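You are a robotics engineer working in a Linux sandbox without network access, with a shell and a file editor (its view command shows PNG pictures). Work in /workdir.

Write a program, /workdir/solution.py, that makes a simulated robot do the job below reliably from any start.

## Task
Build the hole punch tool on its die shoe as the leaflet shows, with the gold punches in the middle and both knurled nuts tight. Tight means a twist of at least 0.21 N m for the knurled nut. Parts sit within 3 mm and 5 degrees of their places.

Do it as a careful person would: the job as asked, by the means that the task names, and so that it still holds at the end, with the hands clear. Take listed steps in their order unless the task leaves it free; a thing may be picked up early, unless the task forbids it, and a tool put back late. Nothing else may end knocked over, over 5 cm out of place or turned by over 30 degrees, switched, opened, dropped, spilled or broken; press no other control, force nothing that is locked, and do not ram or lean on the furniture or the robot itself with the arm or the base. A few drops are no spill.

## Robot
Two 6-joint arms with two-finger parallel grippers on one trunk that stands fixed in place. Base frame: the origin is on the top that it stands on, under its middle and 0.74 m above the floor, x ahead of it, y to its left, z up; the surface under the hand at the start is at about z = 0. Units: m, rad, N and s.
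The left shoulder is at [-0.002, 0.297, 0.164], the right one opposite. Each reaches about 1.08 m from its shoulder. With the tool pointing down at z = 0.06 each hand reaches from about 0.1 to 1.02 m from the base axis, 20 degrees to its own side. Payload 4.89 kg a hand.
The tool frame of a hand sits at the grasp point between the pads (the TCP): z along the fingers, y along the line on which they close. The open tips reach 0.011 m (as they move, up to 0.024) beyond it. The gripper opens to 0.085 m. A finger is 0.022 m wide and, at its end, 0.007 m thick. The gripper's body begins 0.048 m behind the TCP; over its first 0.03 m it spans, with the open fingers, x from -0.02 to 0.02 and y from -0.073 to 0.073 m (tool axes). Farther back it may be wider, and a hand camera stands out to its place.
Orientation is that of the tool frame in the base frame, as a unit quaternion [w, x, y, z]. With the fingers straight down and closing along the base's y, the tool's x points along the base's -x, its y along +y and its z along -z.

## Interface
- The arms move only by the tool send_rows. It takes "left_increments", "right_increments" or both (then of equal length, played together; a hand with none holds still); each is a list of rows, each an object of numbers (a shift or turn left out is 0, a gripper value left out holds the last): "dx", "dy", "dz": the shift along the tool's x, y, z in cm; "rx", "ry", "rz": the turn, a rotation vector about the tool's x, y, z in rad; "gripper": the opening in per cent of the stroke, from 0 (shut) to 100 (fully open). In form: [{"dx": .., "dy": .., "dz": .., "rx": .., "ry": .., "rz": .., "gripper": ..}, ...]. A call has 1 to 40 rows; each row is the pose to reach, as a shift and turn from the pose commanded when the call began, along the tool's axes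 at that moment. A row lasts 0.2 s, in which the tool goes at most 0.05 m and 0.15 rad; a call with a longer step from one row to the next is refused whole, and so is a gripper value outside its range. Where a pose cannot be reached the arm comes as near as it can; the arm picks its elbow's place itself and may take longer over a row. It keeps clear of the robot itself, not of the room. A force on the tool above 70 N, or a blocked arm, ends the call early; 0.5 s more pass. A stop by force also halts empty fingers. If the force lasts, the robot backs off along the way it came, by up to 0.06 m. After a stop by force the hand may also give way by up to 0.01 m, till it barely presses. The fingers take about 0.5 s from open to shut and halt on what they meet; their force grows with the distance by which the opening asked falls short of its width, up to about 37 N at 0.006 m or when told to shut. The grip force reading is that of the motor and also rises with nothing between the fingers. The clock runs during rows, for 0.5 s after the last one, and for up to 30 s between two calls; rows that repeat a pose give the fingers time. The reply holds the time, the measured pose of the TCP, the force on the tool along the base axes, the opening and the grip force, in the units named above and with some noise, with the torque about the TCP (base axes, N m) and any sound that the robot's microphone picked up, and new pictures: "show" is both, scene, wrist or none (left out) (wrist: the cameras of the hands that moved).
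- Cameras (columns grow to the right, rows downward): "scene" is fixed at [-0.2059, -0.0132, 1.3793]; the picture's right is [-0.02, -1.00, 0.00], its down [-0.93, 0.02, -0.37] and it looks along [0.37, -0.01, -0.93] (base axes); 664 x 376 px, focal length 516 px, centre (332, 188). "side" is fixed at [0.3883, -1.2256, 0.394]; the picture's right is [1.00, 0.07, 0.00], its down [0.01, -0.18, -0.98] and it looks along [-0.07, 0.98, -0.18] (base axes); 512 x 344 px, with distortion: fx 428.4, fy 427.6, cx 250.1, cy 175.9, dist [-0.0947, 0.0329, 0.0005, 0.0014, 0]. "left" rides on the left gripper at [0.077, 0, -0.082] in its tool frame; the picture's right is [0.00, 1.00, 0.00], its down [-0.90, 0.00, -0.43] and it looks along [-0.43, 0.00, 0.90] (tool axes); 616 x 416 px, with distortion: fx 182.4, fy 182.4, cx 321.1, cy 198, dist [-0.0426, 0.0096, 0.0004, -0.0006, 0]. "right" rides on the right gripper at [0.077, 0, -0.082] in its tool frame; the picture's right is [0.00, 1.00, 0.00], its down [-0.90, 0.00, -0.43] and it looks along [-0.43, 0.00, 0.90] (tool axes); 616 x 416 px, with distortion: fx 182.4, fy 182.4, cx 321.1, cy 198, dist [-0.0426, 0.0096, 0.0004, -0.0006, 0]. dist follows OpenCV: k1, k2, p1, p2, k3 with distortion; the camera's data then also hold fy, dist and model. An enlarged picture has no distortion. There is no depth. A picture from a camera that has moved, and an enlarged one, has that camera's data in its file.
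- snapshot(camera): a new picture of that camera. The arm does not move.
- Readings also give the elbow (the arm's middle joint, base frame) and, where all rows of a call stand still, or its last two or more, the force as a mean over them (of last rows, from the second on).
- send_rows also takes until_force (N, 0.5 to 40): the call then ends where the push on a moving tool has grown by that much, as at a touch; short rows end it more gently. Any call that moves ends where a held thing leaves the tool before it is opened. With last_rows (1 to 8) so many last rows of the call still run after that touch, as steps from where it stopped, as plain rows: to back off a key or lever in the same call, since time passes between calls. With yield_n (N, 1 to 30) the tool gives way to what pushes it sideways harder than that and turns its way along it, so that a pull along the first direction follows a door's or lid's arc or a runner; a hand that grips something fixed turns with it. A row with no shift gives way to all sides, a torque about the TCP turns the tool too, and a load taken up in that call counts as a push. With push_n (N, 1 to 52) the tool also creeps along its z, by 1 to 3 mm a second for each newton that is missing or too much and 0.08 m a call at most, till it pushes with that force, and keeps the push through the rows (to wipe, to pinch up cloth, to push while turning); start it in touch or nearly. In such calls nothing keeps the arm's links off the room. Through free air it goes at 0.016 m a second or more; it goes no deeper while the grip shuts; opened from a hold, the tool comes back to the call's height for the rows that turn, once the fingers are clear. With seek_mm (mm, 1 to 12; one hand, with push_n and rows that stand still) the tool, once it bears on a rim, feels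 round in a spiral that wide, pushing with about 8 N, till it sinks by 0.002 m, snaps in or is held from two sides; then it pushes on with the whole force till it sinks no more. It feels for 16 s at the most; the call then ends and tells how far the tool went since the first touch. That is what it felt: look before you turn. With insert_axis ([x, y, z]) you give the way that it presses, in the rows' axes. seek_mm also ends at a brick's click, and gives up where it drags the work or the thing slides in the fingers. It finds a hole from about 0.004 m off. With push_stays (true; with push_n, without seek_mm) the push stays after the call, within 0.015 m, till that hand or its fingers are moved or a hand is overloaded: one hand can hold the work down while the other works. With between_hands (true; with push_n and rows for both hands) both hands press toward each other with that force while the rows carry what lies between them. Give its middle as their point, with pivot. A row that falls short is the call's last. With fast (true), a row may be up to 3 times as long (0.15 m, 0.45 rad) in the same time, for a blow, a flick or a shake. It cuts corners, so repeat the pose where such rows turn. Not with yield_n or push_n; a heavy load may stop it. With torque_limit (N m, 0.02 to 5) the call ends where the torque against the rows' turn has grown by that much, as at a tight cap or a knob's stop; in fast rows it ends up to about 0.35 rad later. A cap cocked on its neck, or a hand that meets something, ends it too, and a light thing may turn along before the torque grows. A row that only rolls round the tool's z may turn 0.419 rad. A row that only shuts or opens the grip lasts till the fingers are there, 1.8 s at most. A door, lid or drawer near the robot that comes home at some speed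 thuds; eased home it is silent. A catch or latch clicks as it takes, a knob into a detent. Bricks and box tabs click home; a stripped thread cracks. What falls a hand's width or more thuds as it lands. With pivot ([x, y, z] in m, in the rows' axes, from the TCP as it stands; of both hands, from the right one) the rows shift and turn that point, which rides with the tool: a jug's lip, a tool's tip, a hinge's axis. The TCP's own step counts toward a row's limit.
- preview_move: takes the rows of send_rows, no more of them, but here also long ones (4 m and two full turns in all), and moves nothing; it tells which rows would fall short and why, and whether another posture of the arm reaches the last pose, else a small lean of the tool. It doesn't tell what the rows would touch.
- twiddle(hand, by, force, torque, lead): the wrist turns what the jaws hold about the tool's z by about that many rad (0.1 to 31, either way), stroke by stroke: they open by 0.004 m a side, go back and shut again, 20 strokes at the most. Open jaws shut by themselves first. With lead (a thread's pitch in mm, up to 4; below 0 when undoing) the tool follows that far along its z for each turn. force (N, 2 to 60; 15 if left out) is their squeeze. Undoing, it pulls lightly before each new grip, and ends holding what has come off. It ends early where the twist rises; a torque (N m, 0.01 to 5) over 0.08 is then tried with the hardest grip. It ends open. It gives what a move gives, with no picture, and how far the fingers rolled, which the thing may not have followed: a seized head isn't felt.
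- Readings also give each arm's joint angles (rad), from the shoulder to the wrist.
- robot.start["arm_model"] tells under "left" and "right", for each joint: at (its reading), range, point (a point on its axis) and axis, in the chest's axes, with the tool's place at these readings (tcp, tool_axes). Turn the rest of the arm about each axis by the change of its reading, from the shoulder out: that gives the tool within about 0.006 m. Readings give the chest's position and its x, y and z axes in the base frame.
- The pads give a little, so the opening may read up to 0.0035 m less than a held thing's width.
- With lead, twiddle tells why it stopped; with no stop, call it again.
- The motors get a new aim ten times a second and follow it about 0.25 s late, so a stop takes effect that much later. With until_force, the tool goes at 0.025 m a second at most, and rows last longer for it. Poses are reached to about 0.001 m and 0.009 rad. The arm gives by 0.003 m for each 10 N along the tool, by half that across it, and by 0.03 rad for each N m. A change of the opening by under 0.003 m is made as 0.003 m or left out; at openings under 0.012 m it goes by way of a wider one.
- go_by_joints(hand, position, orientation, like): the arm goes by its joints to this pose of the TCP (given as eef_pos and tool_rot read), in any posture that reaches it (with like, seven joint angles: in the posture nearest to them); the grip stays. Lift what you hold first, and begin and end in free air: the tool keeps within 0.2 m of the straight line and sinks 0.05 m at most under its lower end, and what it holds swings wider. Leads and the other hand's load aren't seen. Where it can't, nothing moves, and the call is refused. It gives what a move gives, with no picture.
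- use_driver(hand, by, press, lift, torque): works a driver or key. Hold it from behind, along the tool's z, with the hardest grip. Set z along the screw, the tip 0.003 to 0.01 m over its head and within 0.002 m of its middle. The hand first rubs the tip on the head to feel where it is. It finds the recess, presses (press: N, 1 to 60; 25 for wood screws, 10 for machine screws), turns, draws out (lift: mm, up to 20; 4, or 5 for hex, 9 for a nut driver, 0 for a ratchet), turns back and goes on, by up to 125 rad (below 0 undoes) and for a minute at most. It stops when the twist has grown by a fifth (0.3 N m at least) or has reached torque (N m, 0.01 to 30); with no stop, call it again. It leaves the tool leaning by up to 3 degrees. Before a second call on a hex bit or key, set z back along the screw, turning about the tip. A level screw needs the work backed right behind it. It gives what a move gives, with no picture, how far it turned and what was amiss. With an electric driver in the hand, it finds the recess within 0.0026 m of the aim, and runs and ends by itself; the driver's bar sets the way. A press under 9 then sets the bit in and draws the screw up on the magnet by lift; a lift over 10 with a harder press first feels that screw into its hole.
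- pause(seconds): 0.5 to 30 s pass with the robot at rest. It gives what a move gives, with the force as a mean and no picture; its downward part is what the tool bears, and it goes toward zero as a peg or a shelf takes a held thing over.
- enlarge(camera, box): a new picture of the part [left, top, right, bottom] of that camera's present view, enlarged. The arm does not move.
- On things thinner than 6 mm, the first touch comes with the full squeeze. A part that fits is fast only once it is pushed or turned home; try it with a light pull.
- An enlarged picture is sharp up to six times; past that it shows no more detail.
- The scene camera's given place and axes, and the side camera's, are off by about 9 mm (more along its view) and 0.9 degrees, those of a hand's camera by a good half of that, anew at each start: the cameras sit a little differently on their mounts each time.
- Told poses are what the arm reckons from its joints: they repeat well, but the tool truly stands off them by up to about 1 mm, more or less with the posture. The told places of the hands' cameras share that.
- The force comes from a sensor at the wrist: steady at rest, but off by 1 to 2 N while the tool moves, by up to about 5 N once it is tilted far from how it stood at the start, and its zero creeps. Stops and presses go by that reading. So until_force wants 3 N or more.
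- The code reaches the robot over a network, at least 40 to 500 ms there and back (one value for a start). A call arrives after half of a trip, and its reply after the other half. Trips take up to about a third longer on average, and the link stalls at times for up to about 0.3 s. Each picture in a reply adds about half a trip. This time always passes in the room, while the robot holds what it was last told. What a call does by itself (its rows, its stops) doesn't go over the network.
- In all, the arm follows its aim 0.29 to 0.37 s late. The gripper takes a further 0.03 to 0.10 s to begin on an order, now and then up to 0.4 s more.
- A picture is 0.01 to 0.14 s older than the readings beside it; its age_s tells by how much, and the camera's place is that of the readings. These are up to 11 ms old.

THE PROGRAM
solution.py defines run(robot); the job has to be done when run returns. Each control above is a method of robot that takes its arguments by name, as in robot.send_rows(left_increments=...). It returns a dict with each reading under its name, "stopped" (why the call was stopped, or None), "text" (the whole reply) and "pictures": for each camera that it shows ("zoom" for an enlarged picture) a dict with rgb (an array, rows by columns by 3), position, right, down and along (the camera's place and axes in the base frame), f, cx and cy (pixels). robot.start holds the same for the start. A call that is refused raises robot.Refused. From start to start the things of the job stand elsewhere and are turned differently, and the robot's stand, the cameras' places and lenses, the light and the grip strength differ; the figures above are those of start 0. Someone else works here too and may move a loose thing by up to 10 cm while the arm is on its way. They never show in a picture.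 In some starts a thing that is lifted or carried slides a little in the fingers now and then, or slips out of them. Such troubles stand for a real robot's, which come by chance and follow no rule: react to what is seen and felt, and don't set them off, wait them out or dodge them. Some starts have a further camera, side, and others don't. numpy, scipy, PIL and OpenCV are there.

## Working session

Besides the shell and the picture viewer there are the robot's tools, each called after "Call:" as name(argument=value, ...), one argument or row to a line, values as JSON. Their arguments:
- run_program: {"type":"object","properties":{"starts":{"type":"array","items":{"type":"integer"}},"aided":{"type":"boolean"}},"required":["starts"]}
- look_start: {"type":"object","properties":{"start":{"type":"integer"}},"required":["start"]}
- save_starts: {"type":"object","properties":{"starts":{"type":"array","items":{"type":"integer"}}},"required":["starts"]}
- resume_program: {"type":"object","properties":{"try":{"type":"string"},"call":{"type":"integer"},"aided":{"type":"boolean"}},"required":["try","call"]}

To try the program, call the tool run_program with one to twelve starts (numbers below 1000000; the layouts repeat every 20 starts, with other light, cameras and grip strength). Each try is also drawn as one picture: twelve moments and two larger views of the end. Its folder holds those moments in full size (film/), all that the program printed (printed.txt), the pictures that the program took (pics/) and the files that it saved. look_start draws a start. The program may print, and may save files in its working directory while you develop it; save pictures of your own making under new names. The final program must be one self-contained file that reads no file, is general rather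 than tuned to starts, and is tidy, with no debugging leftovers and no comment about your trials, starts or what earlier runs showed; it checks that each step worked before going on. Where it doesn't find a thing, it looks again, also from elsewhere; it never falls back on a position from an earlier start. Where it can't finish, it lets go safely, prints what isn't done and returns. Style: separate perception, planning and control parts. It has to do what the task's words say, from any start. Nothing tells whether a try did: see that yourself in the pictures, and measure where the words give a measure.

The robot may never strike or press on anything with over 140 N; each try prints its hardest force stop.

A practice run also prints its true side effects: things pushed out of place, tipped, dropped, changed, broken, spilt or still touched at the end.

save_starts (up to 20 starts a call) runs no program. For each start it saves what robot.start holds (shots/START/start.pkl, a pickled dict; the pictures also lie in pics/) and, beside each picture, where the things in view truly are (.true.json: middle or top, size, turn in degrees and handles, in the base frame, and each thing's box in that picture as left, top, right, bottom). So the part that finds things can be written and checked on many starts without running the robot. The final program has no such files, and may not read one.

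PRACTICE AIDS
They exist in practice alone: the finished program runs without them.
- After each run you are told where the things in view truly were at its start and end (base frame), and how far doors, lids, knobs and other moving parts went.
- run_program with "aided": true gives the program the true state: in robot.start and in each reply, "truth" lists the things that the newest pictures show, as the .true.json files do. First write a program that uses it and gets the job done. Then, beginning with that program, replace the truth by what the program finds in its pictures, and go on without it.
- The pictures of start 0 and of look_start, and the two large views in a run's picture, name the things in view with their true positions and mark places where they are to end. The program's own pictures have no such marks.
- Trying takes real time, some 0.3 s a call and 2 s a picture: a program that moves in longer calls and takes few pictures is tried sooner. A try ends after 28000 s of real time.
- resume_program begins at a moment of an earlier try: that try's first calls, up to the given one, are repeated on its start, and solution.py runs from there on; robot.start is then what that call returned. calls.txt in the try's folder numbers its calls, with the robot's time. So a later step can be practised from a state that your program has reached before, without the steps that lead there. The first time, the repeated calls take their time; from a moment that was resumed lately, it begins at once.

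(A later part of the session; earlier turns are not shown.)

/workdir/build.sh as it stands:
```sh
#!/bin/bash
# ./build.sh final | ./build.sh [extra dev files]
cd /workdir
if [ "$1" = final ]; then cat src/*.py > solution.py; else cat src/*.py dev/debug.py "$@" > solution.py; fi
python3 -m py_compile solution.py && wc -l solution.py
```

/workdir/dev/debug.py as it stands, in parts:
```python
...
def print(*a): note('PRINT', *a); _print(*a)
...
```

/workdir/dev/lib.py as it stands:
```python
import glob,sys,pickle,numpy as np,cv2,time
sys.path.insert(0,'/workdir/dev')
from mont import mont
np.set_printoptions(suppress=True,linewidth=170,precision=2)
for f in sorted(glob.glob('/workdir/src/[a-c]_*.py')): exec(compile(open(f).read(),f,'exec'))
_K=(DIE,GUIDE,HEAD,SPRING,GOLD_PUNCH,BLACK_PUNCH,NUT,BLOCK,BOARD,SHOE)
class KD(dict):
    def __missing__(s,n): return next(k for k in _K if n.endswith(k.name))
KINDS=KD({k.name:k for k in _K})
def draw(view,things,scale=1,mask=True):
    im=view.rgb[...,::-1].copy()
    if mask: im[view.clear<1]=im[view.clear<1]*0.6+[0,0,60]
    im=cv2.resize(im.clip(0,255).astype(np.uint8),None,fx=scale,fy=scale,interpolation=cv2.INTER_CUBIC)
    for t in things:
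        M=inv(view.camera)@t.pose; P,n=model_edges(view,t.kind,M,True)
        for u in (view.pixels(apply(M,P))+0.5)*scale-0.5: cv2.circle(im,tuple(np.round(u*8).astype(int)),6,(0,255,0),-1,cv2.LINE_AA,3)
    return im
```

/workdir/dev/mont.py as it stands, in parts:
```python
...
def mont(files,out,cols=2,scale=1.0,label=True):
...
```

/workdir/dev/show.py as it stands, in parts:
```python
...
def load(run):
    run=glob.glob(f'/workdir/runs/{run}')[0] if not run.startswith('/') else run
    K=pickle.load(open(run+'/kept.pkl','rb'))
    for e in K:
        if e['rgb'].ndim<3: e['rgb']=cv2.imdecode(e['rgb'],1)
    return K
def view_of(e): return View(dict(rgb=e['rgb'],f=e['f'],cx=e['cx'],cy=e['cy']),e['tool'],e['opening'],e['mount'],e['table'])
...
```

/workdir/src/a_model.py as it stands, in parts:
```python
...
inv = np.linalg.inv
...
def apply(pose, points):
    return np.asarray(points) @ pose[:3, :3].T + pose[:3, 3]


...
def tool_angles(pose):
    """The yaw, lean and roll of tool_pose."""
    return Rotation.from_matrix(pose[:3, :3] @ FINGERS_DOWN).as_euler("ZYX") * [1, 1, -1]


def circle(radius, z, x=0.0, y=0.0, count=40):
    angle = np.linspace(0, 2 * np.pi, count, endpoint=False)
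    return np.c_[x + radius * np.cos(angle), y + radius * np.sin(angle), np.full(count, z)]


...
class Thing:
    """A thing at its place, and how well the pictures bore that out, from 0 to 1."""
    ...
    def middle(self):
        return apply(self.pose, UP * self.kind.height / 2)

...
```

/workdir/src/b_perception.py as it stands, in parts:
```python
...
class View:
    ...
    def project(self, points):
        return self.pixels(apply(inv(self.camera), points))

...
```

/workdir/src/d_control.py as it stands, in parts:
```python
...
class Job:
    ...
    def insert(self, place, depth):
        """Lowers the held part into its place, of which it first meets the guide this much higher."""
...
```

Call:
run_program(
  starts=[1,3,4,7],
)

```text
start 1: the program ran to its end; ended at 1139 s after 725 calls; force stops 0; side effects: ds punch3 on the floor; picture: runs/022_start1/film.png
truly, at the start (base frame, m): black die plate middle [0.215, 0.185, 0.006], turned -106.0 degrees; silver guide plate middle [0.32, 0.259, 0.006], turned -99.0 degrees; blue head plate middle [0.486, 0.267, 0.005], turned -82.0 degrees; thin black punch middle [0.367, -0.165, 0.024], turned -89.0 degrees; thick gold punch middle [0.367, -0.237, 0.024], turned -89.0 degrees; thick gold punch middle [0.366, -0.129, 0.024], turned -89.0 degrees; thin black punch middle [0.367, -0.201, 0.024], turned -89.0 degrees; red die spring middle [0.244, -0.203, 0.023], turned -64.0 degrees; red die spring middle [0.276, -0.267, 0.023], turned -64.0 degrees; knurled nut middle [0.195, -0.227, 0.017], turned -64.0 degrees; knurled nut middle [0.227, -0.291, 0.017], turned -64.0 degrees; leaflet middle [0.586, -0.111, 0.133], turned -91.0 degrees; punch block middle [0.367, -0.183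, 0.015], turned -89.0 degrees
truly, at the end (base frame, m): black die plate middle [0.33, 0.02, 0.026], turned -90.0 degrees; silver guide plate middle [0.33, 0.02, 0.056], turned -90.0 degrees; blue head plate middle [0.486, 0.267, 0.005], turned -82.0 degrees; thin black punch middle [0.33, -0.009, 0.056], turned -89.0 degrees; thick gold punch middle [0.33, 0.029, 0.056], turned -89.0 degrees; thick gold punch middle [0.331, 0.01, 0.056], turned -147.0 degrees; thin black punch middle [0.466, 0.174, -0.733], turned 24.0 degrees; red die spring middle [0.331, 0.081, 0.035], turned -66.0 degrees; red die spring middle [0.33, -0.043, 0.035], turned -69.0 degrees; knurled nut middle [0.195, -0.227, 0.017], turned -64.0 degrees; knurled nut middle [0.227, -0.291, 0.017], turned -64.0 degrees; parts board middle [0.237, -0.247, 0.011], turned -64.0 degrees
t get to where it was sent
While recovering: the right arm did not get to where it was sent
While recovering: the right arm did not get to where it was sent
While recovering: the right arm did not get to where it was sent
The left black punch: the right arm did not get to where it was sent
While recovering: the right arm did not get to where it was sent
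While recovering: the right arm did not get to where it was sent
While recovering: the right arm did not get to where it was sent
The left black punch: the right arm did not get to where it was sent
While recovering: the right arm did not get to where it was sent
While recovering: the right arm did not get to where it was sent
While recovering: the right arm did not get to where it was sent
The left black punch: the right arm did not get to where it was sent
While recovering: the right arm did not get to where it was sent
While recovering: the right arm did not get to where it was sent
While recovering: the right arm did not get to where it was sent
The left black punch: the right arm did not get to where it was sent
While recovering: the right arm did not get to where it was sent
While recovering: the right arm did not get to where it was sent
While recovering: the right arm did not get to where it was sent
The left black punch: the right arm did not get to where it was sent
While recovering: the right arm did not get to where it was sent
While recovering: the right arm did not get to where it was sent
While recovering: the right arm did not get to where it was sent
The left black punch: the right arm did not get to where it was sent
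While recovering: the right arm did not get to where it was sent
While recovering: the right arm did not get to where it was sent
While recovering: the right arm did not get to where it was sent
The left black punch: the right arm did not get to where it was sent
While recovering: the right arm did not get to where it was sent
While recovering: the right arm did not get to where it was sent
While recovering: the right arm did not get to where it was sent
The left black punch: the right arm did not get to where it was sent
While recovering: the right arm did not get to where it was sent
While recovering: the right arm did not get to where it was sent
While recovering: the right arm did not get to where it was sent
Stopped: the left black punch could not be fitted
Stopped: the right arm did not get to where it was sent
Not done: left black punch, head plate, right nut, left nut

start 3: the program ran to its end; ended at 966 s after 417 calls; force stops 0; side effects: none; picture: runs/022_start3/film.png
truly, at the start (base frame, m): black die plate middle [0.188, 0.223, 0.006], turned -89.0 degrees; silver guide plate middle [0.33, 0.258, 0.006], turned -82.0 degrees; blue head plate middle [0.402, 0.228, 0.005], turned -88.0 degrees; thin black punch middle [0.387, -0.145, 0.024], turned -97.0 degrees; thick gold punch middle [0.378, -0.217, 0.024], turned -97.0 degrees; thick gold punch middle [0.392, -0.11, 0.024], turned -97.0 degrees; thin black punch middle [0.383, -0.181, 0.024], turned -97.0 degrees; red die spring middle [0.227, -0.085, 0.023], turned -56.0 degrees; red die spring middle [0.267, -0.145, 0.023], turned -56.0 degrees; knurled nut middle [0.183, -0.115, 0.017], turned -56.0 degrees; knurled nut middle [0.223, -0.175, 0.017], turned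 -56.0 degrees; leaflet middle [0.591, -0.051, 0.133], turned -85.0 degrees; punch block middle [0.385, -0.163, 0.015], turned -97.0 degrees; parts board middle [0.226, -0.13, 0.011], turned -56.0 degrees
truly, at the end (base frame, m): black die plate middle [0.33, 0.02, 0.026], turned -90.0 degrees; silver guide plate middle [0.33, 0.02, 0.056], turned -90.0 degrees; blue head plate middle [0.331, 0.02, 0.082], turned -90.0 degrees; thin black punch middle [0.33, 0.048, 0.056], turned -109.0 degrees; thick gold punch middle [0.33, 0.01, 0.056], turned -97.0 degrees; thick gold punch middle [0.331, 0.029, 0.056], turned -98.0 degrees; thin black punch middle [0.33, -0.008, 0.056], turned -109.0 degrees; red die spring middle [0.331, -0.042, 0.035], turned -88.0 degrees; red die spring middle [0.33, 0.081, 0.035], turned -57.0 degrees; knurled nut middle [0.33, 0.082, 0.095], turned -75.0 degrees; knurled nut middle [0.33, -0.042, 0.095], turned -73.0 degrees; punch block middle [0.385, -0.163, 0.015], turned -97.0 degrees; parts board middle [0.226, -0.13, 0.011], turned -56.0 degrees; leaflet middle [0.591, -0.051, 0.133], turned -85.0 degrees
The die plate: dropped on purpose
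The right spring: it slipped out of the fingers
The guide plate: dropped on purpose
The right black punch: dropped on purpose
The right nut: dropped on purpose
The hole punch tool is built and both nuts are tight.

start 4: the program ran to its end; ended at 191 s after 135 calls; force stops 0; side effects: none; picture: runs/022_start4/film.png
truly, at the start (base frame, m): black die plate middle [0.199, 0.26, 0.006], turned -112.0 degrees; silver guide plate middle [0.282, 0.281, 0.006], turned -90.0 degrees; blue head plate middle [0.415, 0.193, 0.005], turned -72.0 degrees; thin black punch middle [0.309, -0.229, 0.024], turned -76.0 degrees; thick gold punch middle [0.327, -0.299, 0.024], turned -76.0 degrees; thick gold punch middle [0.3, -0.194, 0.024], turned -76.0 degrees; thin black punch middle [0.318, -0.264, 0.024], turned -76.0 degrees; red die spring middle [0.191, -0.134, 0.023], turned -68.0 degrees; red die spring middle [0.218, -0.201, 0.023], turned -68.0 degrees; knurled nut middle [0.141, -0.154, 0.017], turned -68.0 degrees; knurled nut middle [0.168, -0.221, 0.017], turned -68.0 degrees; leaflet middle [0.602, -0.064, 0.133], turned -95.0 degrees
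truly, at the end (base frame, m): black die plate middle [0.225, 0.237, 0.006], turned -92.0 degrees; silver guide plate middle [0.282, 0.281, 0.006], turned -90.0 degrees; blue head plate middle [0.415, 0.193, 0.005], turned -72.0 degrees; thin black punch middle [0.309, -0.229, 0.024], turned -76.0 degrees; thick gold punch middle [0.327, -0.299, 0.024], turned -76.0 degrees; thick gold punch middle [0.3, -0.194, 0.024], turned -76.0 degrees; thin black punch middle [0.318, -0.264, 0.024], turned -76.0 degrees; red die spring middle [0.191, -0.134, 0.023], turned -68.0 degrees; red die spring middle [0.218, -0.201, 0.023], turned -68.0 degrees; knurled nut middle [0.141, -0.154, 0.017], turned -68.0 degrees; knurled nut middle [0.168, -0.221, 0.017], turned -68.0 degrees; punch block middle [0.314, -0.246, 0.015], turned -76.0 degrees; parts board middle [0.181, -0.177, 0.011], turned -68.0 degrees; leaflet middle [0.602, -0.064, 0.133], turned -95.0 degrees
The die plate: dropped on purpose
The die plate: the fingers can't get at it
The die plate: the fingers can't get at it
The die plate: the fingers can't get at it
The die plate: the fingers can't get at it
The die plate: the fingers can't get at it
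The die plate: the fingers can't get at it
The die plate: the fingers can't get at it
The die plate: the fingers can't get at it
The die plate: the fingers can't get at it
The die plate: the fingers can't get at it
The die plate: the fingers can't get at it
Stopped: the die plate could not be fitted
Not done: die plate, right spring, left spring, guide plate, right gold punch, left gold punch, right black punch, left black punch, head plate, right nut, left nut

start 7: the program ran to its end; ended at 1369 s after 441 calls; force stops 0; side effects: none; picture: runs/022_start7/film.png
truly, at the start (base frame, m): black die plate middle [0.22, 0.234, 0.006], turned -98.0 degrees; silver guide plate middle [0.321, 0.26, 0.006], turned -112.0 degrees; blue head plate middle [0.453, 0.28, 0.005], turned -102.0 degrees; thin black punch middle [0.4, -0.231, 0.024], turned -71.0 degrees; thick gold punch middle [0.424, -0.299, 0.024], turned -71.0 degrees; thick gold punch middle [0.388, -0.197, 0.024], turned -71.0 degrees; thin black punch middle [0.412, -0.265, 0.024], turned -71.0 degrees; red die spring middle [0.181, -0.134, 0.023], turned -56.0 degrees; red die spring middle [0.222, -0.193, 0.023], turned -56.0 degrees; knurled nut middle [0.137, -0.164, 0.017], turned -56.0 degrees; knurled nut middle [0.177, -0.224, 0.017], turned -56.0 degrees; leaflet middle [0.617, 0.04, 0.133], turned -94.0 degrees; punch block middle [0.406, -0.248, 0.015], turned -71.0 degrees
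truly, at the end (base frame, m): black die plate middle [0.33, 0.02, 0.026], turned -90.0 degrees; silver guide plate middle [0.33, 0.02, 0.056], turned -90.0 degrees; blue head plate middle [0.33, 0.02, 0.082], turned -90.0 degrees; thin black punch middle [0.33, 0.048, 0.056], turned -71.0 degrees; thick gold punch middle [0.33, 0.01, 0.056], turned -57.0 degrees; thick gold punch middle [0.33, 0.029, 0.056], turned -71.0 degrees; thin black punch middle [0.33, -0.009, 0.056], turned -85.0 degrees; red die spring middle [0.33, -0.043, 0.035], turned -69.0 degrees; red die spring middle [0.33, 0.082, 0.035], turned -57.0 degrees; knurled nut middle [0.33, 0.082, 0.095], turned -73.0 degrees; knurled nut middle [0.33, -0.042, 0.095], turned -69.0 degrees; punch block middle [0.406, -0.248, 0.015], turned -71.0 degrees; parts board middle [0.18, -0.178, 0.011], turned -56.0 degrees; leaflet middle [0.617, 0.04, 0.133], turned -94.0 degrees
The die plate: it slipped out of the fingers
The right spring: dropped on purpose
The right gold punch: dropped on purpose
The right black punch: dropped on purpose
The right nut: it did not come tight
The hole punch tool is built and both nuts are tight.
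```

```bash
cd /workdir; python3 dev/stat.py 022 | grep -v "did not get to" | uniq | cut -c1-150 | head -90
```

```text
022_start1 FAILED grip 22.70 seeks 1
 INJ drop spring at [330.1  82.2 147.4]
 PRINT The left spring: dropped on purpose
 #37 solved 3 of 3 spring [315.5  40.6  49.5] tilt 0 yaw -101 q 0.78
 INJ drop gold punch at [337.2 -17.  164.4]
 PRINT The right gold punch: dropped on purpose
 #57 solved 3 of 3 gold punch [340.9 -47.   82.4] tilt 10 yaw -3 q 0.65
  | grasp [150.8 37.2 -3.1] w 14/38 | to seat [330.1 10.7 62. ] [90. 27.9 -0. ]
 INJ drop black punch at [ 354.5 -135.9  165.1]
 PRINT The right black punch: dropped on purpose
 #77 solved 3 of 3 black punch [310.6 -98.7   7. ] tilt 90 yaw -138 q 0.71
  | grasp [121. 0. -0.] w 14/26 | to table [ 240. -100. 7.] [135. -0.1 0. ]
 #85 solved 3 of 3 black punch [ 237.  -104.3    7. ] tilt 90 yaw 37 q 0.75
  | grasp [-44.7 37.2 -0. ] w 14/38 | to seat [330.1 -8.3 68. ] [ 90. -52.4 -0. ]
  right black punch #90 check_grasp [0. 0. 4.] q 0.7
  right black punch #92 verify [0.  0.  0.4] q 0.0
 PRINT The right black punch: it is not seen on its seat
 #97 solved 3 of 3 black punch [183.5  34.7   6.9] tilt 90 yaw 92 q 0.72
  | grasp [ 6. 37.2 0. ] w 14/38 | to seat [329.2 -8.8 68. ] [-90. -52.4 0. ]
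  slip at | thud [284.3  20.5 134.2] [ 0.3  0.9 -0.8] w 0.0
 PRINT The right black punch: it slipped out of the fingers
 #106 solved 2 of 3 black punch [505.   94.6  15.6] tilt 150 yaw -150 q 0.00
 #120 solved 2 of 3 black punch [498.7 208.1  73.4] tilt 0 yaw 1 q 0.00
 #124 solved 2 of 3 black punch [505.7  97.1  20.3] tilt 150 yaw -165 q 0.00
 #138 solved 2 of 3 black punch [505.5  92.9  14.9] tilt 150 yaw -135 q 0.00
 #150 solved 2 of 3 black punch [402.9 -28.  137.8] tilt 80 yaw -92 q 0.20
 #157 solved 2 of 3 black punch [508.5  99.6  20.3] tilt 150 yaw 135 q 0.00
 #169 solved 2 of 3 black punch [407.8 -23.  140.3] tilt 70 yaw -93 q 0.19
 PRINT Stopped: the left black punch could not be fitted
 PRINT Not done: left black punch, head plate, right nut, left nut
022_start3 OK grip 21.60 seeks 0
 INJ drop die plate at [188.5 221.8 104.5]
 PRINT The die plate: dropped on purpose
 #25 solved 3 of 3 die plate [185.8 222.4   6. ] tilt 0 yaw -89 q 0.81
  slip at |  [277.7 -62.8 148. ] [-0.7 -0.1 -0.5] w 0.0
 PRINT The right spring: it slipped out of the fingers
 #40 solved 3 of 3 spring [227.  -86.4  22.2] tilt 0 yaw 4 q 0.86
 INJ drop guide plate at [330.4  88.2 140.2]
 PRINT The guide plate: dropped on purpose
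 #58 solved 3 of 3 guide plate [265.5 169.5   6. ] tilt 0 yaw 83 q 0.88
 INJ drop black punch at [ 383.3 -180.4  133.5]
 PRINT The right black punch: dropped on purpose
 #83 solved 2 of 3 black punch [375.2  81.9  50.1] tilt 8 yaw 1 q 0.10
 #86 solved 2 of 3 black punch [ 384.4 -180.5   24.9] tilt 0 yaw -134 q 0.70
 INJ drop nut at [ 223.1 -174.6  134.7]
 PRINT The right nut: dropped on purpose
 #111 solved 3 of 3 nut [ 233.  -163.3   16.5] tilt 0 yaw -9 q 0.85
022_start4 FAILED grip 37.60 seeks 0
 INJ drop die plate at [227.  183.9 140.3]
 PRINT The die plate: dropped on purpose
 #25 solved 3 of 3 die plate [224.6 236.8   6. ] tilt 0 yaw 88 q 0.82
 NO MOVE die plate [224.6 236.8   6. ] tilt 0 yaw 88 q 0.82
 PRINT The die plate: the fingers can't get at it
 NO MOVE die plate [224.6 236.8   6. ] tilt 0 yaw 88 q 0.82
 PRINT The die plate: the fingers can't get at it
 NO MOVE die plate [224.6 236.8   6. ] tilt 0 yaw 88 q 0.82
 PRINT The die plate: the fingers can't get at it
 NO MOVE die plate [224.6 236.8   6. ] tilt 0 yaw 88 q 0.82
 PRINT The die plate: the fingers can't get at it
 NO MOVE die plate [224.6 236.8   6. ] tilt 0 yaw 88 q 0.82
 PRINT The die plate: the fingers can't get at it
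 NO MOVE die plate [224.6 236.8   6. ] tilt 0 yaw 88 q 0.82
 PRINT The die plate: the fingers can't get at it
 NO MOVE die plate [224.6 236.8   6. ] tilt 0 yaw 88 q 0.82
 PRINT The die plate: the fingers can't get at it
 NO MOVE die plate [224.6 236.8   6. ] tilt 0 yaw 88 q 0.82
 PRINT The die plate: the fingers can't get at it
 NO MOVE die plate [224.6 236.8   6. ] tilt 0 yaw 88 q 0.82
 PRINT The die plate: the fingers can't get at it
 NO MOVE die plate [224.6 236.8   6. ] tilt 0 yaw 88 q 0.82
 PRINT The die plate: the fingers can't get at it
 NO MOVE die plate [224.6 236.8   6. ] tilt 0 yaw 88 q 0.82
 PRINT The die plate: the fingers can't get at it
 PRINT Stopped: the die plate could not be fitted
 PRINT Not done: die plate, right spring, left spring, guide plate, right gold punch, left gold punch, right black punch, left blac
022_start7 OK grip 20.80 seeks 0
  slip at |  [219.9 231.8  69.3] [-0.3  0.6 -0.3] w 7.3
 PRINT The die plate: it slipped out of the fingers
 #24 solved 3 of 3 die plate [222.3 233.1   6. ] tilt 0 yaw -94 q 0.74
 INJ drop spring at [ 180.6 -133.2  146.4]
 PRINT The right spring: dropped on purpose
 #39 solved 3 of 3 spring [ 180.7 -133.7   22.2] tilt 0 yaw -3 q 0.82
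 INJ drop gold punch at [329.8  10.5 165.7]
 PRINT The right gold punch: dropped on purpose
 #64 solved 3 of 3 gold punch [333.4   6.8  68.3] tilt 84 yaw 129 q 0.69
  | grasp [-82.8 -28.6 -0. ] w 14/38 | to seat [330.5 10.4 68. ] [-45. 55. 0.]
 INJ drop black punch at [ 411.5 -264.6  164.7]
 PRINT The right black punch: dropped on purpose
 #84 solved 3 of 3 black punch [ 412.2 -264.9   24.7] tilt 0 yaw 136 q 0.70
  | grasp [75. 11.5 -0. ] w 30/54 | to table [ 300. -140. 8.5] [90. 11.5 -0. ]
```

```bash
cd /workdir && awk '/INJ drop black/{f=1} f' runs/022_start1/notes.txt | grep -v "did not get" | cut -c1-190 | head -90
```

```text
INJ drop black punch at [ 354.5 -135.9  165.1]
    gripped 0.0 [ 0.4 -1.2 -0.2] 18.40
PRINT The right black punch: dropped on purpose
  stock punch block [ 366.3 -182.6   15. ] tilt 0 yaw -89 q 0.99
  stock parts board [ 235.6 -247.1    4. ] tilt 0 yaw -64 q 0.99
  stock black punch [ 366.6 -164.1   24. ] tilt 0 yaw 0 q 0.78
  stock nut [ 226.8 -291.6   16.5] tilt 0 yaw 0 q 0.82
  stock nut [ 194.7 -226.8   16.5] tilt 0 yaw 0 q 0.72
right black punch 414.90 cpu 8.96
    #76 blobs black punch [[312.0, -104.0], [490.0, 205.0]]
    #77 solved 3 of 3 black punch [310.6 -98.7   7. ] tilt 90 yaw -138 q 0.71
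  move black punch [310.6 -98.7   7. ] tilt 90 yaw -138 q 0.71 | grasp [121.   0.  -0.] w 14/26 | to table [ 240. -100.    7.] [135.   -0.1   0. ]
    #80 confirm shift [-0.3  0.6  0. ] turn [ 0.   0.  -4.7] q 0.84
    #81 confirm shift [-0.4  0.   0. ] turn [-0.   0.  -6.8] q 0.74
    gripped 14.0 [-0.1 -0.7  0.6] 22.30
    #82 check_grasp shift [ 0.   0.  -0.7] turn [-0. -0.  0.] q 0.75
    #83 check_grasp shift [0. 0. 0.] turn [ 0. -0. -0.] q 0.81
      stop feel  the force on the tool changed by as much as was |  [ 249.  -109.3   26.6] [ 0.6 -0.4  1.2] w 14.0
    left [-0.2 -0.1 -0.3] True
right black punch 459.80 cpu 12.40
    #84 blobs black punch [[239.0, -108.0], [491.0, 205.0]]
    #85 solved 3 of 3 black punch [ 237.  -104.3    7. ] tilt 90 yaw 37 q 0.75
  move black punch [ 237.  -104.3    7. ] tilt 90 yaw 37 q 0.75 | grasp [-44.7  37.2  -0. ] w 14/38 | to seat [330.1  -8.3  68. ] [ 90.  -52.4  -0. ]
    #88 confirm shift [ 0.5 -0.7  0. ] turn [ 0.   0.  -3.1] q 0.80
    #89 confirm shift [-0.   0.1  0. ] turn [ 0.  -0.   0.1] q 0.75
    gripped 13.6 [ 0.9 -2.1  1.4] 22.70
    #90 check_grasp shift [0. 0. 4.] turn [-0.  0. -0.] q 0.70
    #91 check_grasp shift [0. 0. 0.] turn [-0.  0.  0.] q 0.65
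      stop feel  the force on the tool changed by as much as was |  [329.7 -24.8 103.2] [ 1.7 -0.4  1.6] w 13.6
    left [-0.4  0.4 14.4] True
      stop feel  the force on the tool changed by as much as was |  [329.7 -24.9 103.2] [ 1.6 -0.3  1.5] w 13.6
    left [-0.4  0.3 14.4] True
    seek [330.5 -30.4  96.4]
      stop feel  the force on the tool changed by as much as was |  [329.9 -30.3  90. ] [0.9 0.  0.2] w 13.2
    left [-0.2 -5.1  1.2] True
    #92 verify shift [0.  0.  0.4] turn [0. 0. 0.] q 0.00
PRINT The right black punch: it is not seen on its seat
  stock punch block [ 366.5 -182.7   15. ] tilt 0 yaw -89 q 0.98
  stock parts board [ 235.8 -246.9    4. ] tilt 0 yaw -64 q 0.99
  stock black punch [ 366.8 -164.    24. ] tilt 0 yaw 0 q 0.80
  stock nut [ 227.1 -291.4   16.5] tilt 0 yaw 0 q 0.82
  stock nut [ 195.  -226.7   16.5] tilt 0 yaw 0 q 0.73
right black punch 552.10 cpu 14.02
    #96 blobs black punch [[188.0, 34.0], [491.0, 204.0]]
    #97 solved 3 of 3 black punch [183.5  34.7   6.9] tilt 90 yaw 92 q 0.72
  move black punch [183.5  34.7   6.9] tilt 90 yaw 92 q 0.72 | grasp [ 6.  37.2  0. ] w 14/38 | to seat [329.2  -8.8  68. ] [-90.  -52.4   0. ]
    #100 confirm shift [1.  0.1 0. ] turn [ 0.   0.  -0.7] q 0.70
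    #101 confirm shift [ 0.3 -0.1  0. ] turn [-0.   0.   1.5] q 0.76
    gripped 13.6 [ 1.4  0.1 -0.2] 23.10
    #102 check_grasp shift [0.  0.  1.6] turn [-0. -0. -0.] q 0.59
      stop bring  the held thing left the tool; the commanded pos | thud [284.3  20.5 134.2] [ 0.3  0.9 -0.8] w 0.0
PRINT The right black punch: it slipped out of the fingers
      stop  None | thud, thud [284.4  20.4 194.7] [ 0.2  1.4 -1. ] w 4.0
  stock head plate [485.1 265.9   5. ] tilt 0 yaw -82 q 0.92
right black punch 605.20 cpu 15.20
    #104 blobs black punch []
    #105 blobs black punch [[491.0, 203.0]]
    #106 solved 2 of 3 black punch [505.   94.6  15.6] tilt 150 yaw -150 q 0.00
    #109 blobs black punch [[497.0, 294.0]]
    #113 blobs black punch []
    #114 blobs black punch [[498.0, 291.0]]
    #118 blobs black punch []
    #119 blobs black punch [[466.0, 247.0]]
    #120 solved 2 of 3 black punch [498.7 208.1  73.4] tilt 0 yaw 1 q 0.00
    #123 blobs black punch [[475.0, 198.0]]
    #124 solved 2 of 3 black punch [505.7  97.1  20.3] tilt 150 yaw -165 q 0.00
    #127 blobs black punch [[497.0, 296.0]]
    #131 blobs black punch []
  move black punch [ 366.8 -164.    24. ] tilt 0 yaw 0 q 0.80 | grasp [90.  0. -0.] w 14/38 | to seat [330.1  -8.3  56. ] [90.  0. -0.]
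    #132 confirm shift [-0.5  0.3  0. ] turn [0. 0. 0.] q 0.87
    #133 confirm shift [0.1 0.2 0. ] turn [0. 0. 0.] q 0.96
    gripped 14.0 [ 0.4 -0.5  1.4] 22.70
    #134 check_grasp shift [0.  0.  0.3] turn [-0. -0.  0.] q 0.99
    #135 check_grasp shift [ 0.  0. -0.] turn [-0. -0. -0.] q 0.98
      stop feel  the force on the tool changed by as much as was |  [330.1  -8.   88.5] [ 0.6 -0.7  1. ] w 14.0
    left [0.  0.3 0.5] True
    #136 verify shift [ 0.1  0.  -0.1] turn [0. 0. 0.] q 0.80
left black punch 784.50 cpu 16.89
    #137 blobs black punch [[490.0, 201.0]]
    #138 solved 2 of 3 black punch [505.5  92.9  14.9] tilt 150 yaw -135 q 0.00
    #141 blobs black punch [[468.0, 292.0]]
    #145 blobs black punch []
    #146 blobs black punch [[38.0, 19.0], [503.0, 280.0]]
  stock head plate [485.4 266.1   5. ] tilt 0 yaw -82 q 0.93
left black punch 857.10 cpu 17.54
    #149 blobs black punch [[372.0, -14.0], [463.0, 261.0]]
    #150 solved 2 of 3 black punch [402.9 -28.  137.8] tilt 80 yaw -92 q 0.20
    #156 blobs black punch [[491.0, 202.0]]
    #157 solved 2 of 3 black punch [508.5  99.6  20.3] tilt 150 yaw 135 q 0.00
    #160 blobs black punch [[497.0, 294.0], [462.0, 273.0]]
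```

```bash
cd /workdir && python3 dev/show.py 022_start1 57,58,60,61,62,63,88,89,90,91,92,103 && awk '/INJ drop gold/{f=1} /right black/{f=0} f' runs/022_start1/notes.txt | cut -c1-190 | head -24
```

```text
INJ drop gold punch at [337.2 -17.  164.4]
    gripped 0.0 [ 0.7 -0.5 -0.3] 18.90
PRINT The right gold punch: dropped on purpose
  stock punch block [ 366.4 -182.8   15. ] tilt 0 yaw -89 q 0.98
  stock parts board [ 235.8 -246.8    4. ] tilt 0 yaw -64 q 0.99
  stock gold punch [ 367.4 -236.2   24. ] tilt 0 yaw 0 q 0.93
  stock black punch [ 366.7 -164.    24. ] tilt 0 yaw 0 q 0.78
  stock black punch [ 367.1 -200.1   24. ] tilt 0 yaw 0 q 0.68
  stock nut [ 227.  -291.3   16.5] tilt 0 yaw 0 q 0.83
  stock nut [ 194.9 -226.6   16.5] tilt 0 yaw 0 q 0.78
right gold punch 292.50 cpu 6.13
    #56 blobs gold punch [[362.0, 8.0]]
    #57 solved 3 of 3 gold punch [340.9 -47.   82.4] tilt 10 yaw -3 q 0.65
  move gold punch [340.9 -47.   82.4] tilt 10 yaw -3 q 0.65 | grasp [150.8  37.2  -3.1] w 14/38 | to seat [330.1  10.7  62. ] [90.  27.9 -0. ]
    #60 confirm shift [-0.1  0.9  0. ] turn [ 0.   0.  21.4] q 0.80
    #61 confirm shift [-0.2 -0.1  0. ] turn [-0.   0.   0.4] q 0.95
    gripped 14.0 [-0.3  2.2  0.1] 22.90
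    #62 check_grasp shift [0.  0.  1.7] turn [-0.  0. -0.] q 0.81
    #63 check_grasp shift [0.  0.  0.7] turn [-0. -0. -0.] q 0.77
      stop feel  the force on the tool changed by as much as was |  [330.2  12.7  88. ] [-0.4  0.6  0.6] w 14.0
    left [ 0.  -0.1 -2.2] True
    #64 verify shift [0.  0.1 0.6] turn [0. 0. 0.] q 0.97
left gold punch 350.40 cpu 7.61
  move gold punch [ 367.4 -236.2   24. ] tilt 0 yaw 0 q 0.93 | grasp [90.  0. -0.] w 14/38 | to seat [330.1  29.7  56. ] [90.  0. -0.]
```

View /workdir/pics/m.png

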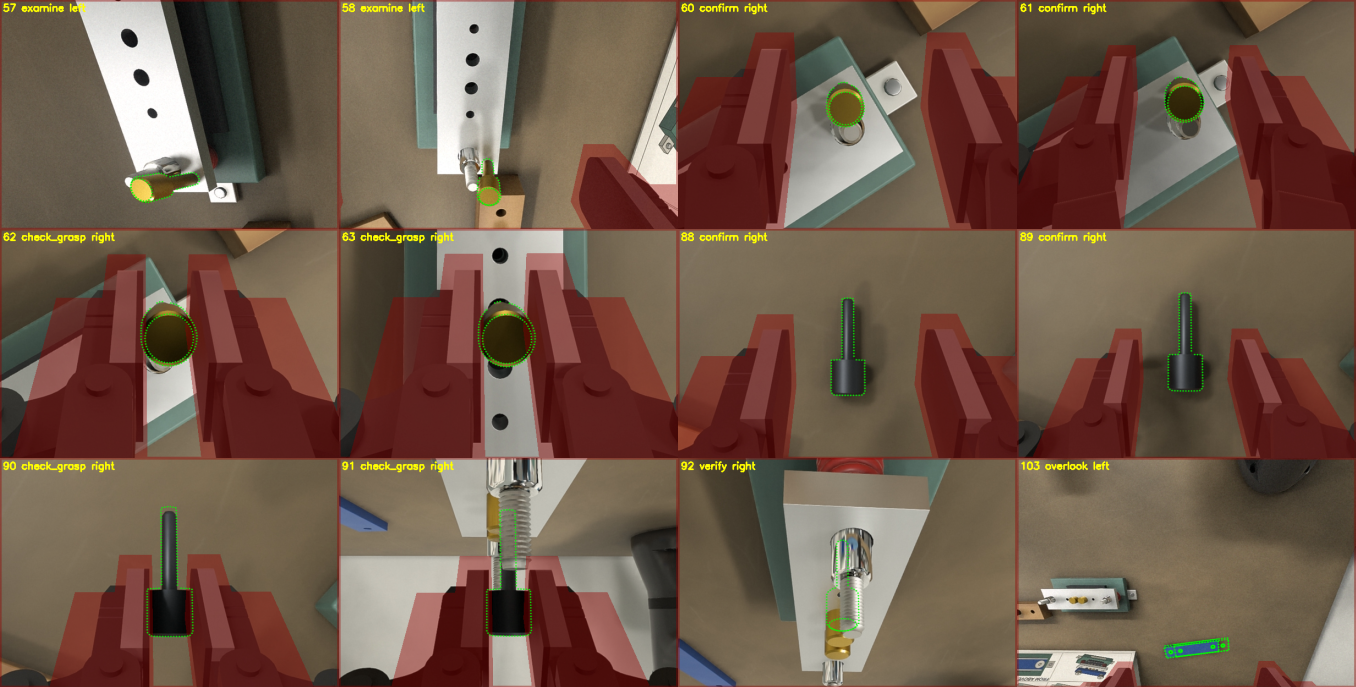

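```bash
cd /workdir/dev && cat > /tmp/a.py <<'E'
import sys; sys.path.insert(0,'/workdir/dev')
from show import *
K=load('022_start1'); ims=[]
for i,j in ((89,1),(90,0),(90,1),(101,1),(102,0),(102,1)):
    e=K[i]; v=view_of(e); t=Thing(KINDS[e['kind']],e['poses'][j])
    im=draw(v,[t],2,mask=False); c=(v.project(t.middle[None])[0]*2).astype(int)
    ims.append(im[max(0,c[1]-290):max(0,c[1]-290)+580,c[0]-110:c[0]+110]); print(i,v.focal,(inv(v.tool)@t.pose)[:3,3]*1000, apply(inv(v.camera),t.middle)*1000)
cv2.imwrite('/workdir/pics/m.png',np.hstack([cv2.resize(i,(220,580)) for i in ims]))
E
python3 /tmp/a.py
```

```text
89 599.3 [19.14 -0.05 41.36] [  5.7   15.69 137.69]
90 770.2 [19.65  0.   41.45] [  5.87  15.21 137.64]
90 770.2 [22.08  0.   38.28] [  5.89  14.39 133.73]
101 533.6 [20.03  0.1  41.59] [  5.78  13.2  123.89]
102 694.2 [19.64  0.   41.47] [  5.63  13.6  123.96]
102 694.2 [20.59  0.01 40.22] [  5.63  13.28 122.42]
```

View /workdir/pics/m.png

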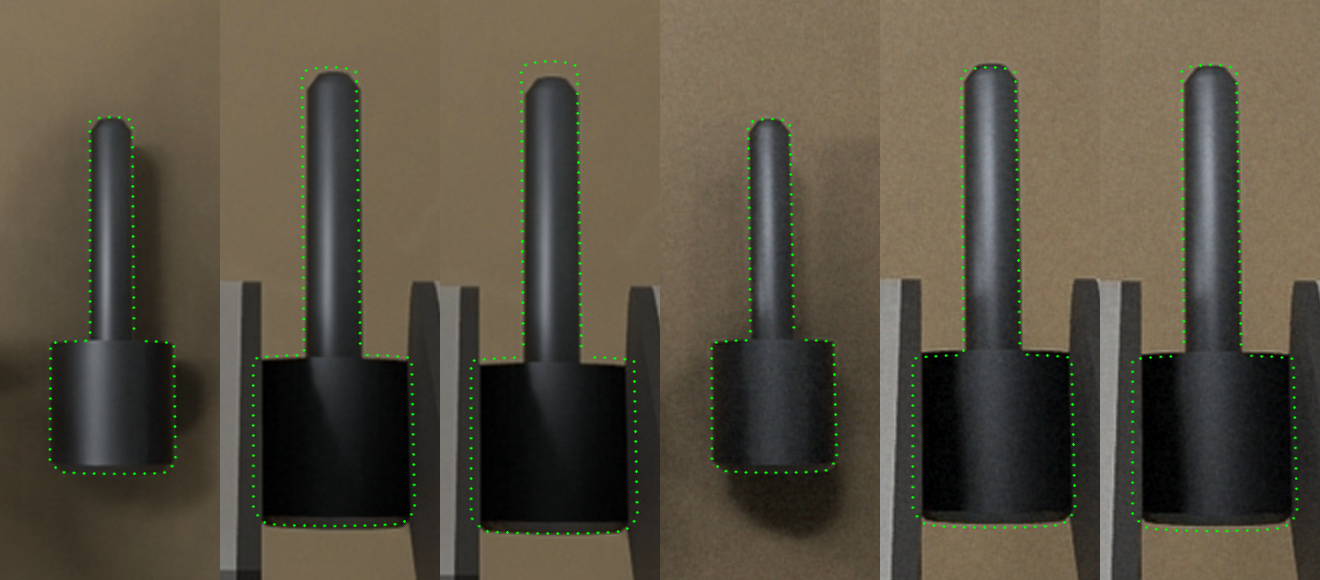

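```bash
cd /workdir && grep -n -m3 -B6 "did not get" runs/022_start1/notes.txt | cut -c1-220 | head -30; python3 - <<'E'
import sys; sys.path.insert(0,'/workdir/dev')
from show import *
K=load('022_start1')
for i in range(140,len(K)): print(i,K[i]['tag'],K[i]['hand'],K[i]['tool'][:3,3]*1000,np.degrees(tool_angles(K[i]['tool'])))
E
ls runs/022_start1/film
```

```text
200-left black punch 784.50 cpu 16.89
201-    #137 blobs black punch [[490.0, 201.0]]
202-    #138 solved 2 of 3 black punch [505.5  92.9  14.9] tilt 150 yaw -135 q 0.00
203-    #141 blobs black punch [[468.0, 292.0]]
204-    #145 blobs black punch []
205-    #146 blobs black punch [[38.0, 19.0], [503.0, 280.0]]
206:PRINT The left black punch: the left arm did not get to where it was sent
--
214-    #167 blobs black punch []
215-    #168 blobs black punch [[372.0, -2.0], [498.0, 290.0]]
216-    #169 solved 2 of 3 black punch [407.8 -23.  140.3] tilt 70 yaw -93 q 0.19
217-    #175 blobs black punch []
218-    #176 blobs black punch [[468.0, 242.0]]
219-    #180 blobs black punch [[12.0, -29.0], [475.0, 197.0]]
220:PRINT The left black punch: the right arm did not get to where it was sent
221:PRINT While recovering: the right arm did not get to where it was sent
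140 examine left [503.1 109.  172.4] [-0.3   0.25 -0.35]
141 overlook left [330.2 260.1 340. ] [-0.33  0.06 -0.27]
142 examine left [567.5 221.4 172.8] [-89.99   0.53   0.2 ]
143 examine left [418.2 308.1 173.3] [-90.04   0.35   0.01]
144 examine left [464.4 159.3 172.9] [-45.03   0.4   -0.31]
145 overlook right [ 330.5 -120.3  319.8] [89.61 -0.19 -0.17]
146 overlook left [329.9 120.8 319.6] [-90.33   0.25   0.01]
147 examine left [150.1 -44.4 172.8] [-90.31   0.27   0.04]
148 overlook left [331.7 257.7 340. ] [-0.26 -0.22 -0.22]
149 overlook left [330.6 258.7 339.9] [-0.29 -0.21 -0.22]
150 examine right [463.8  68.8 160.7] [89.72 -0.07 -0.22]
151 examine right [370.6 137.7 161.6] [44.9   0.33 -0.22]
152 examine right [313.4 -17.2 162. ] [89.75  0.02  0.02]
153 examine left [563.  190.5 173. ] [-90.08   0.25   0.01]
154 examine left [413.1 278.4 173.2] [-90.1    0.25  -0.  ]
155 examine left [460.2 128.4 172.4] [-45.3   -0.02  -0.21]
156 overlook right [ 329.7 -260.2  340.2] [0.05 0.27 0.27]
157 examine left [580.4 260.3 173.4] [89.59 -0.33 -0.05]
158 examine left [440.9 208.4 173. ] [-89.86   0.43  -0.16]
159 examine left [505.1 110.1 173.4] [-0.35  0.25 -0.25]
160 overlook left [330.5 120.4 319.8] [-89.97  -0.03  -0.06]
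161 examine left [598.1 222.6 173.5] [-90.     0.32   0.08]
162 examine left [448.3 309.  173.3] [-89.98   0.32   0.08]
163 examine left [495.6 159.6 173.1] [-45.06   0.18  -0.34]
164 examine left [564.  201.5 172.9] [-90.04   0.14   0.13]
165 examine left [414.1 288.5 173.5] [-90.03   0.13   0.14]
166 examine left [461.1 139.4 173.4] [-45.38   0.27   0.12]
167 overlook right [ 330.4 -119.8  320.2] [89.8  -0.08  0.04]
168 overlook left [460.8 340.3 360.3] [-0.16 -0.06 -0.27]
169 examine left [476.2 -63.6 172.9] [-90.11   0.15  -0.12]
170 examine left [327.2  23.9 173. ] [-90.12   0.14  -0.13]
171 examine left [ 374.3 -126.3  172.8] [-45.36   0.42  -0.04]
172 examine left [600.8 221.9 173.3] [-89.86  -0.01   0.09]
173 examine left [451.5 308.7 173.4] [-89.87   0.02   0.09]
174 examine left [498.1 159.2 173.5] [-44.96   0.19   0.13]
175 overlook right [ 459.6 -340.3  360. ] [-0.17  0.14  0.1 ]
176 overlook left [240.1 100.7 340.3] [70.03 -0.16 -0.16]
177 examine left [556.9 306.6 173.2] [89.94 -0.38  0.03]
178 examine left [417.4 254.1 173.3] [-89.84   0.08  -0.07]
179 examine left [465.2 104.3 172.8] [-45.32   0.21   0.  ]
180 overlook right [239.8 -99.9 340.8] [-70.    -0.02   0.36]
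181 examine right [110.4  48.4 163. ] [89.79  0.05  0.07]
182 examine right [ 16.5 117.2 162.4] [44.9   0.11 -0.09]
00_0s.png
01_43s.png
02_87s.png
03_128s.png
04_180s.png
05_251s.png
06_405s.png
07_568s.png
08_742s.png
09_869s.png
10_1019s.png
11_1139s.png
```

View /workdir/runs/022_start1/film.png

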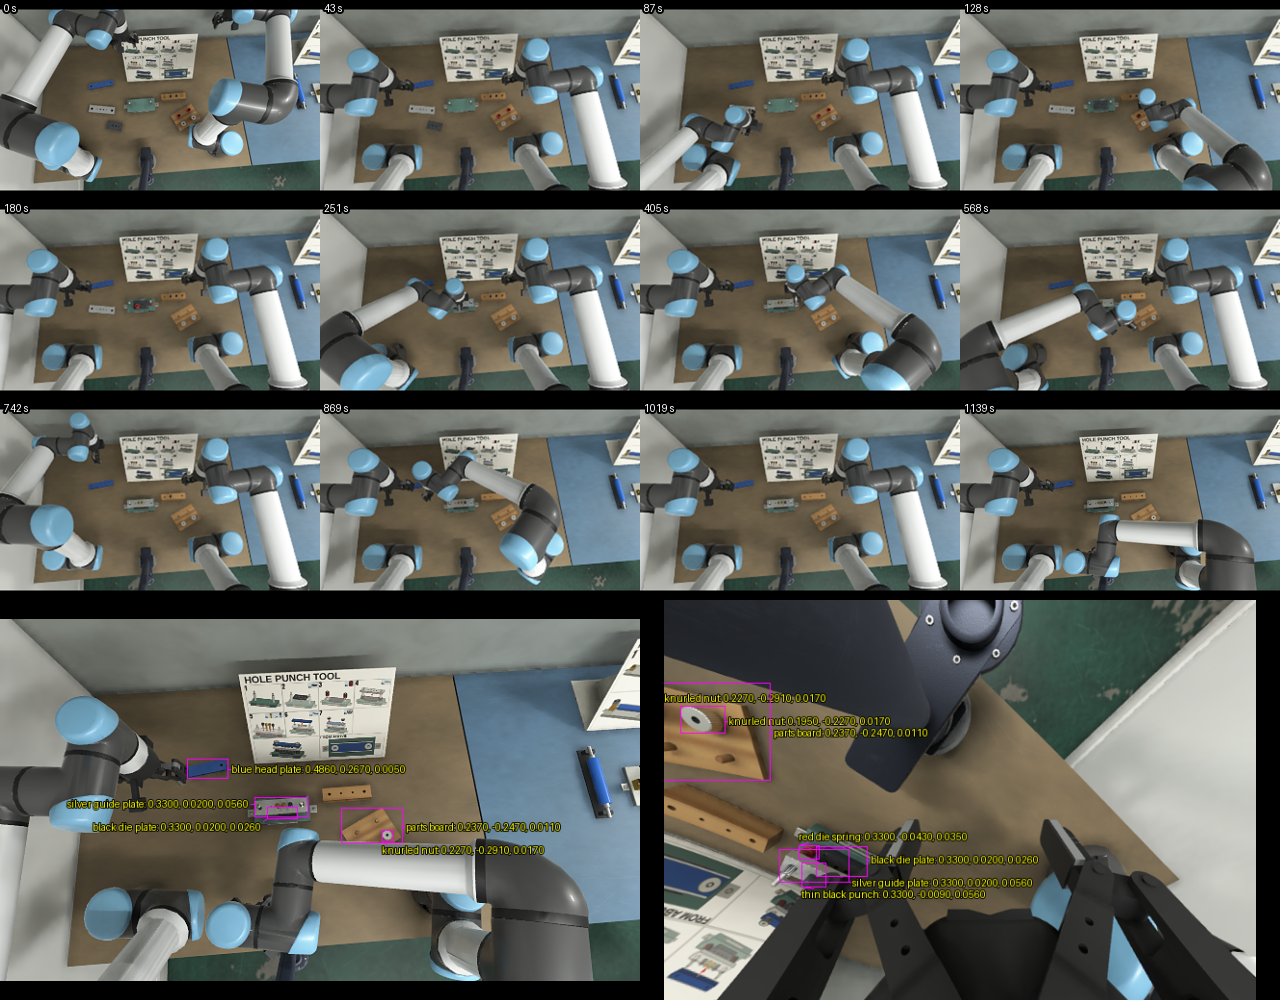

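```bash
cd /workdir && cat > /tmp/a.py <<'E'
import sys; sys.path.insert(0,'/workdir/dev')
from show import *
K=load('022_start1'); ims=[]
for i in (146,180,147,181):
    e=K[i]; v=view_of(e); im=draw(v,[],1,mask=False)
    for x in np.arange(-0.1,0.21,0.05):
        for y in np.arange(-0.15,0.16,0.05):
            p=v.project(np.array([[x,y,0]]))[0]; cv2.circle(im,tuple(p.astype(int)),2,(0,0,255) if abs(x)<1e-6 or abs(y)<1e-6 else (0,255,0),-1)
    ims.append(im)
mont(ims,'/workdir/pics/m.png',2,1.0)
E
python3 /tmp/a.py
```

```text
(no output)
```

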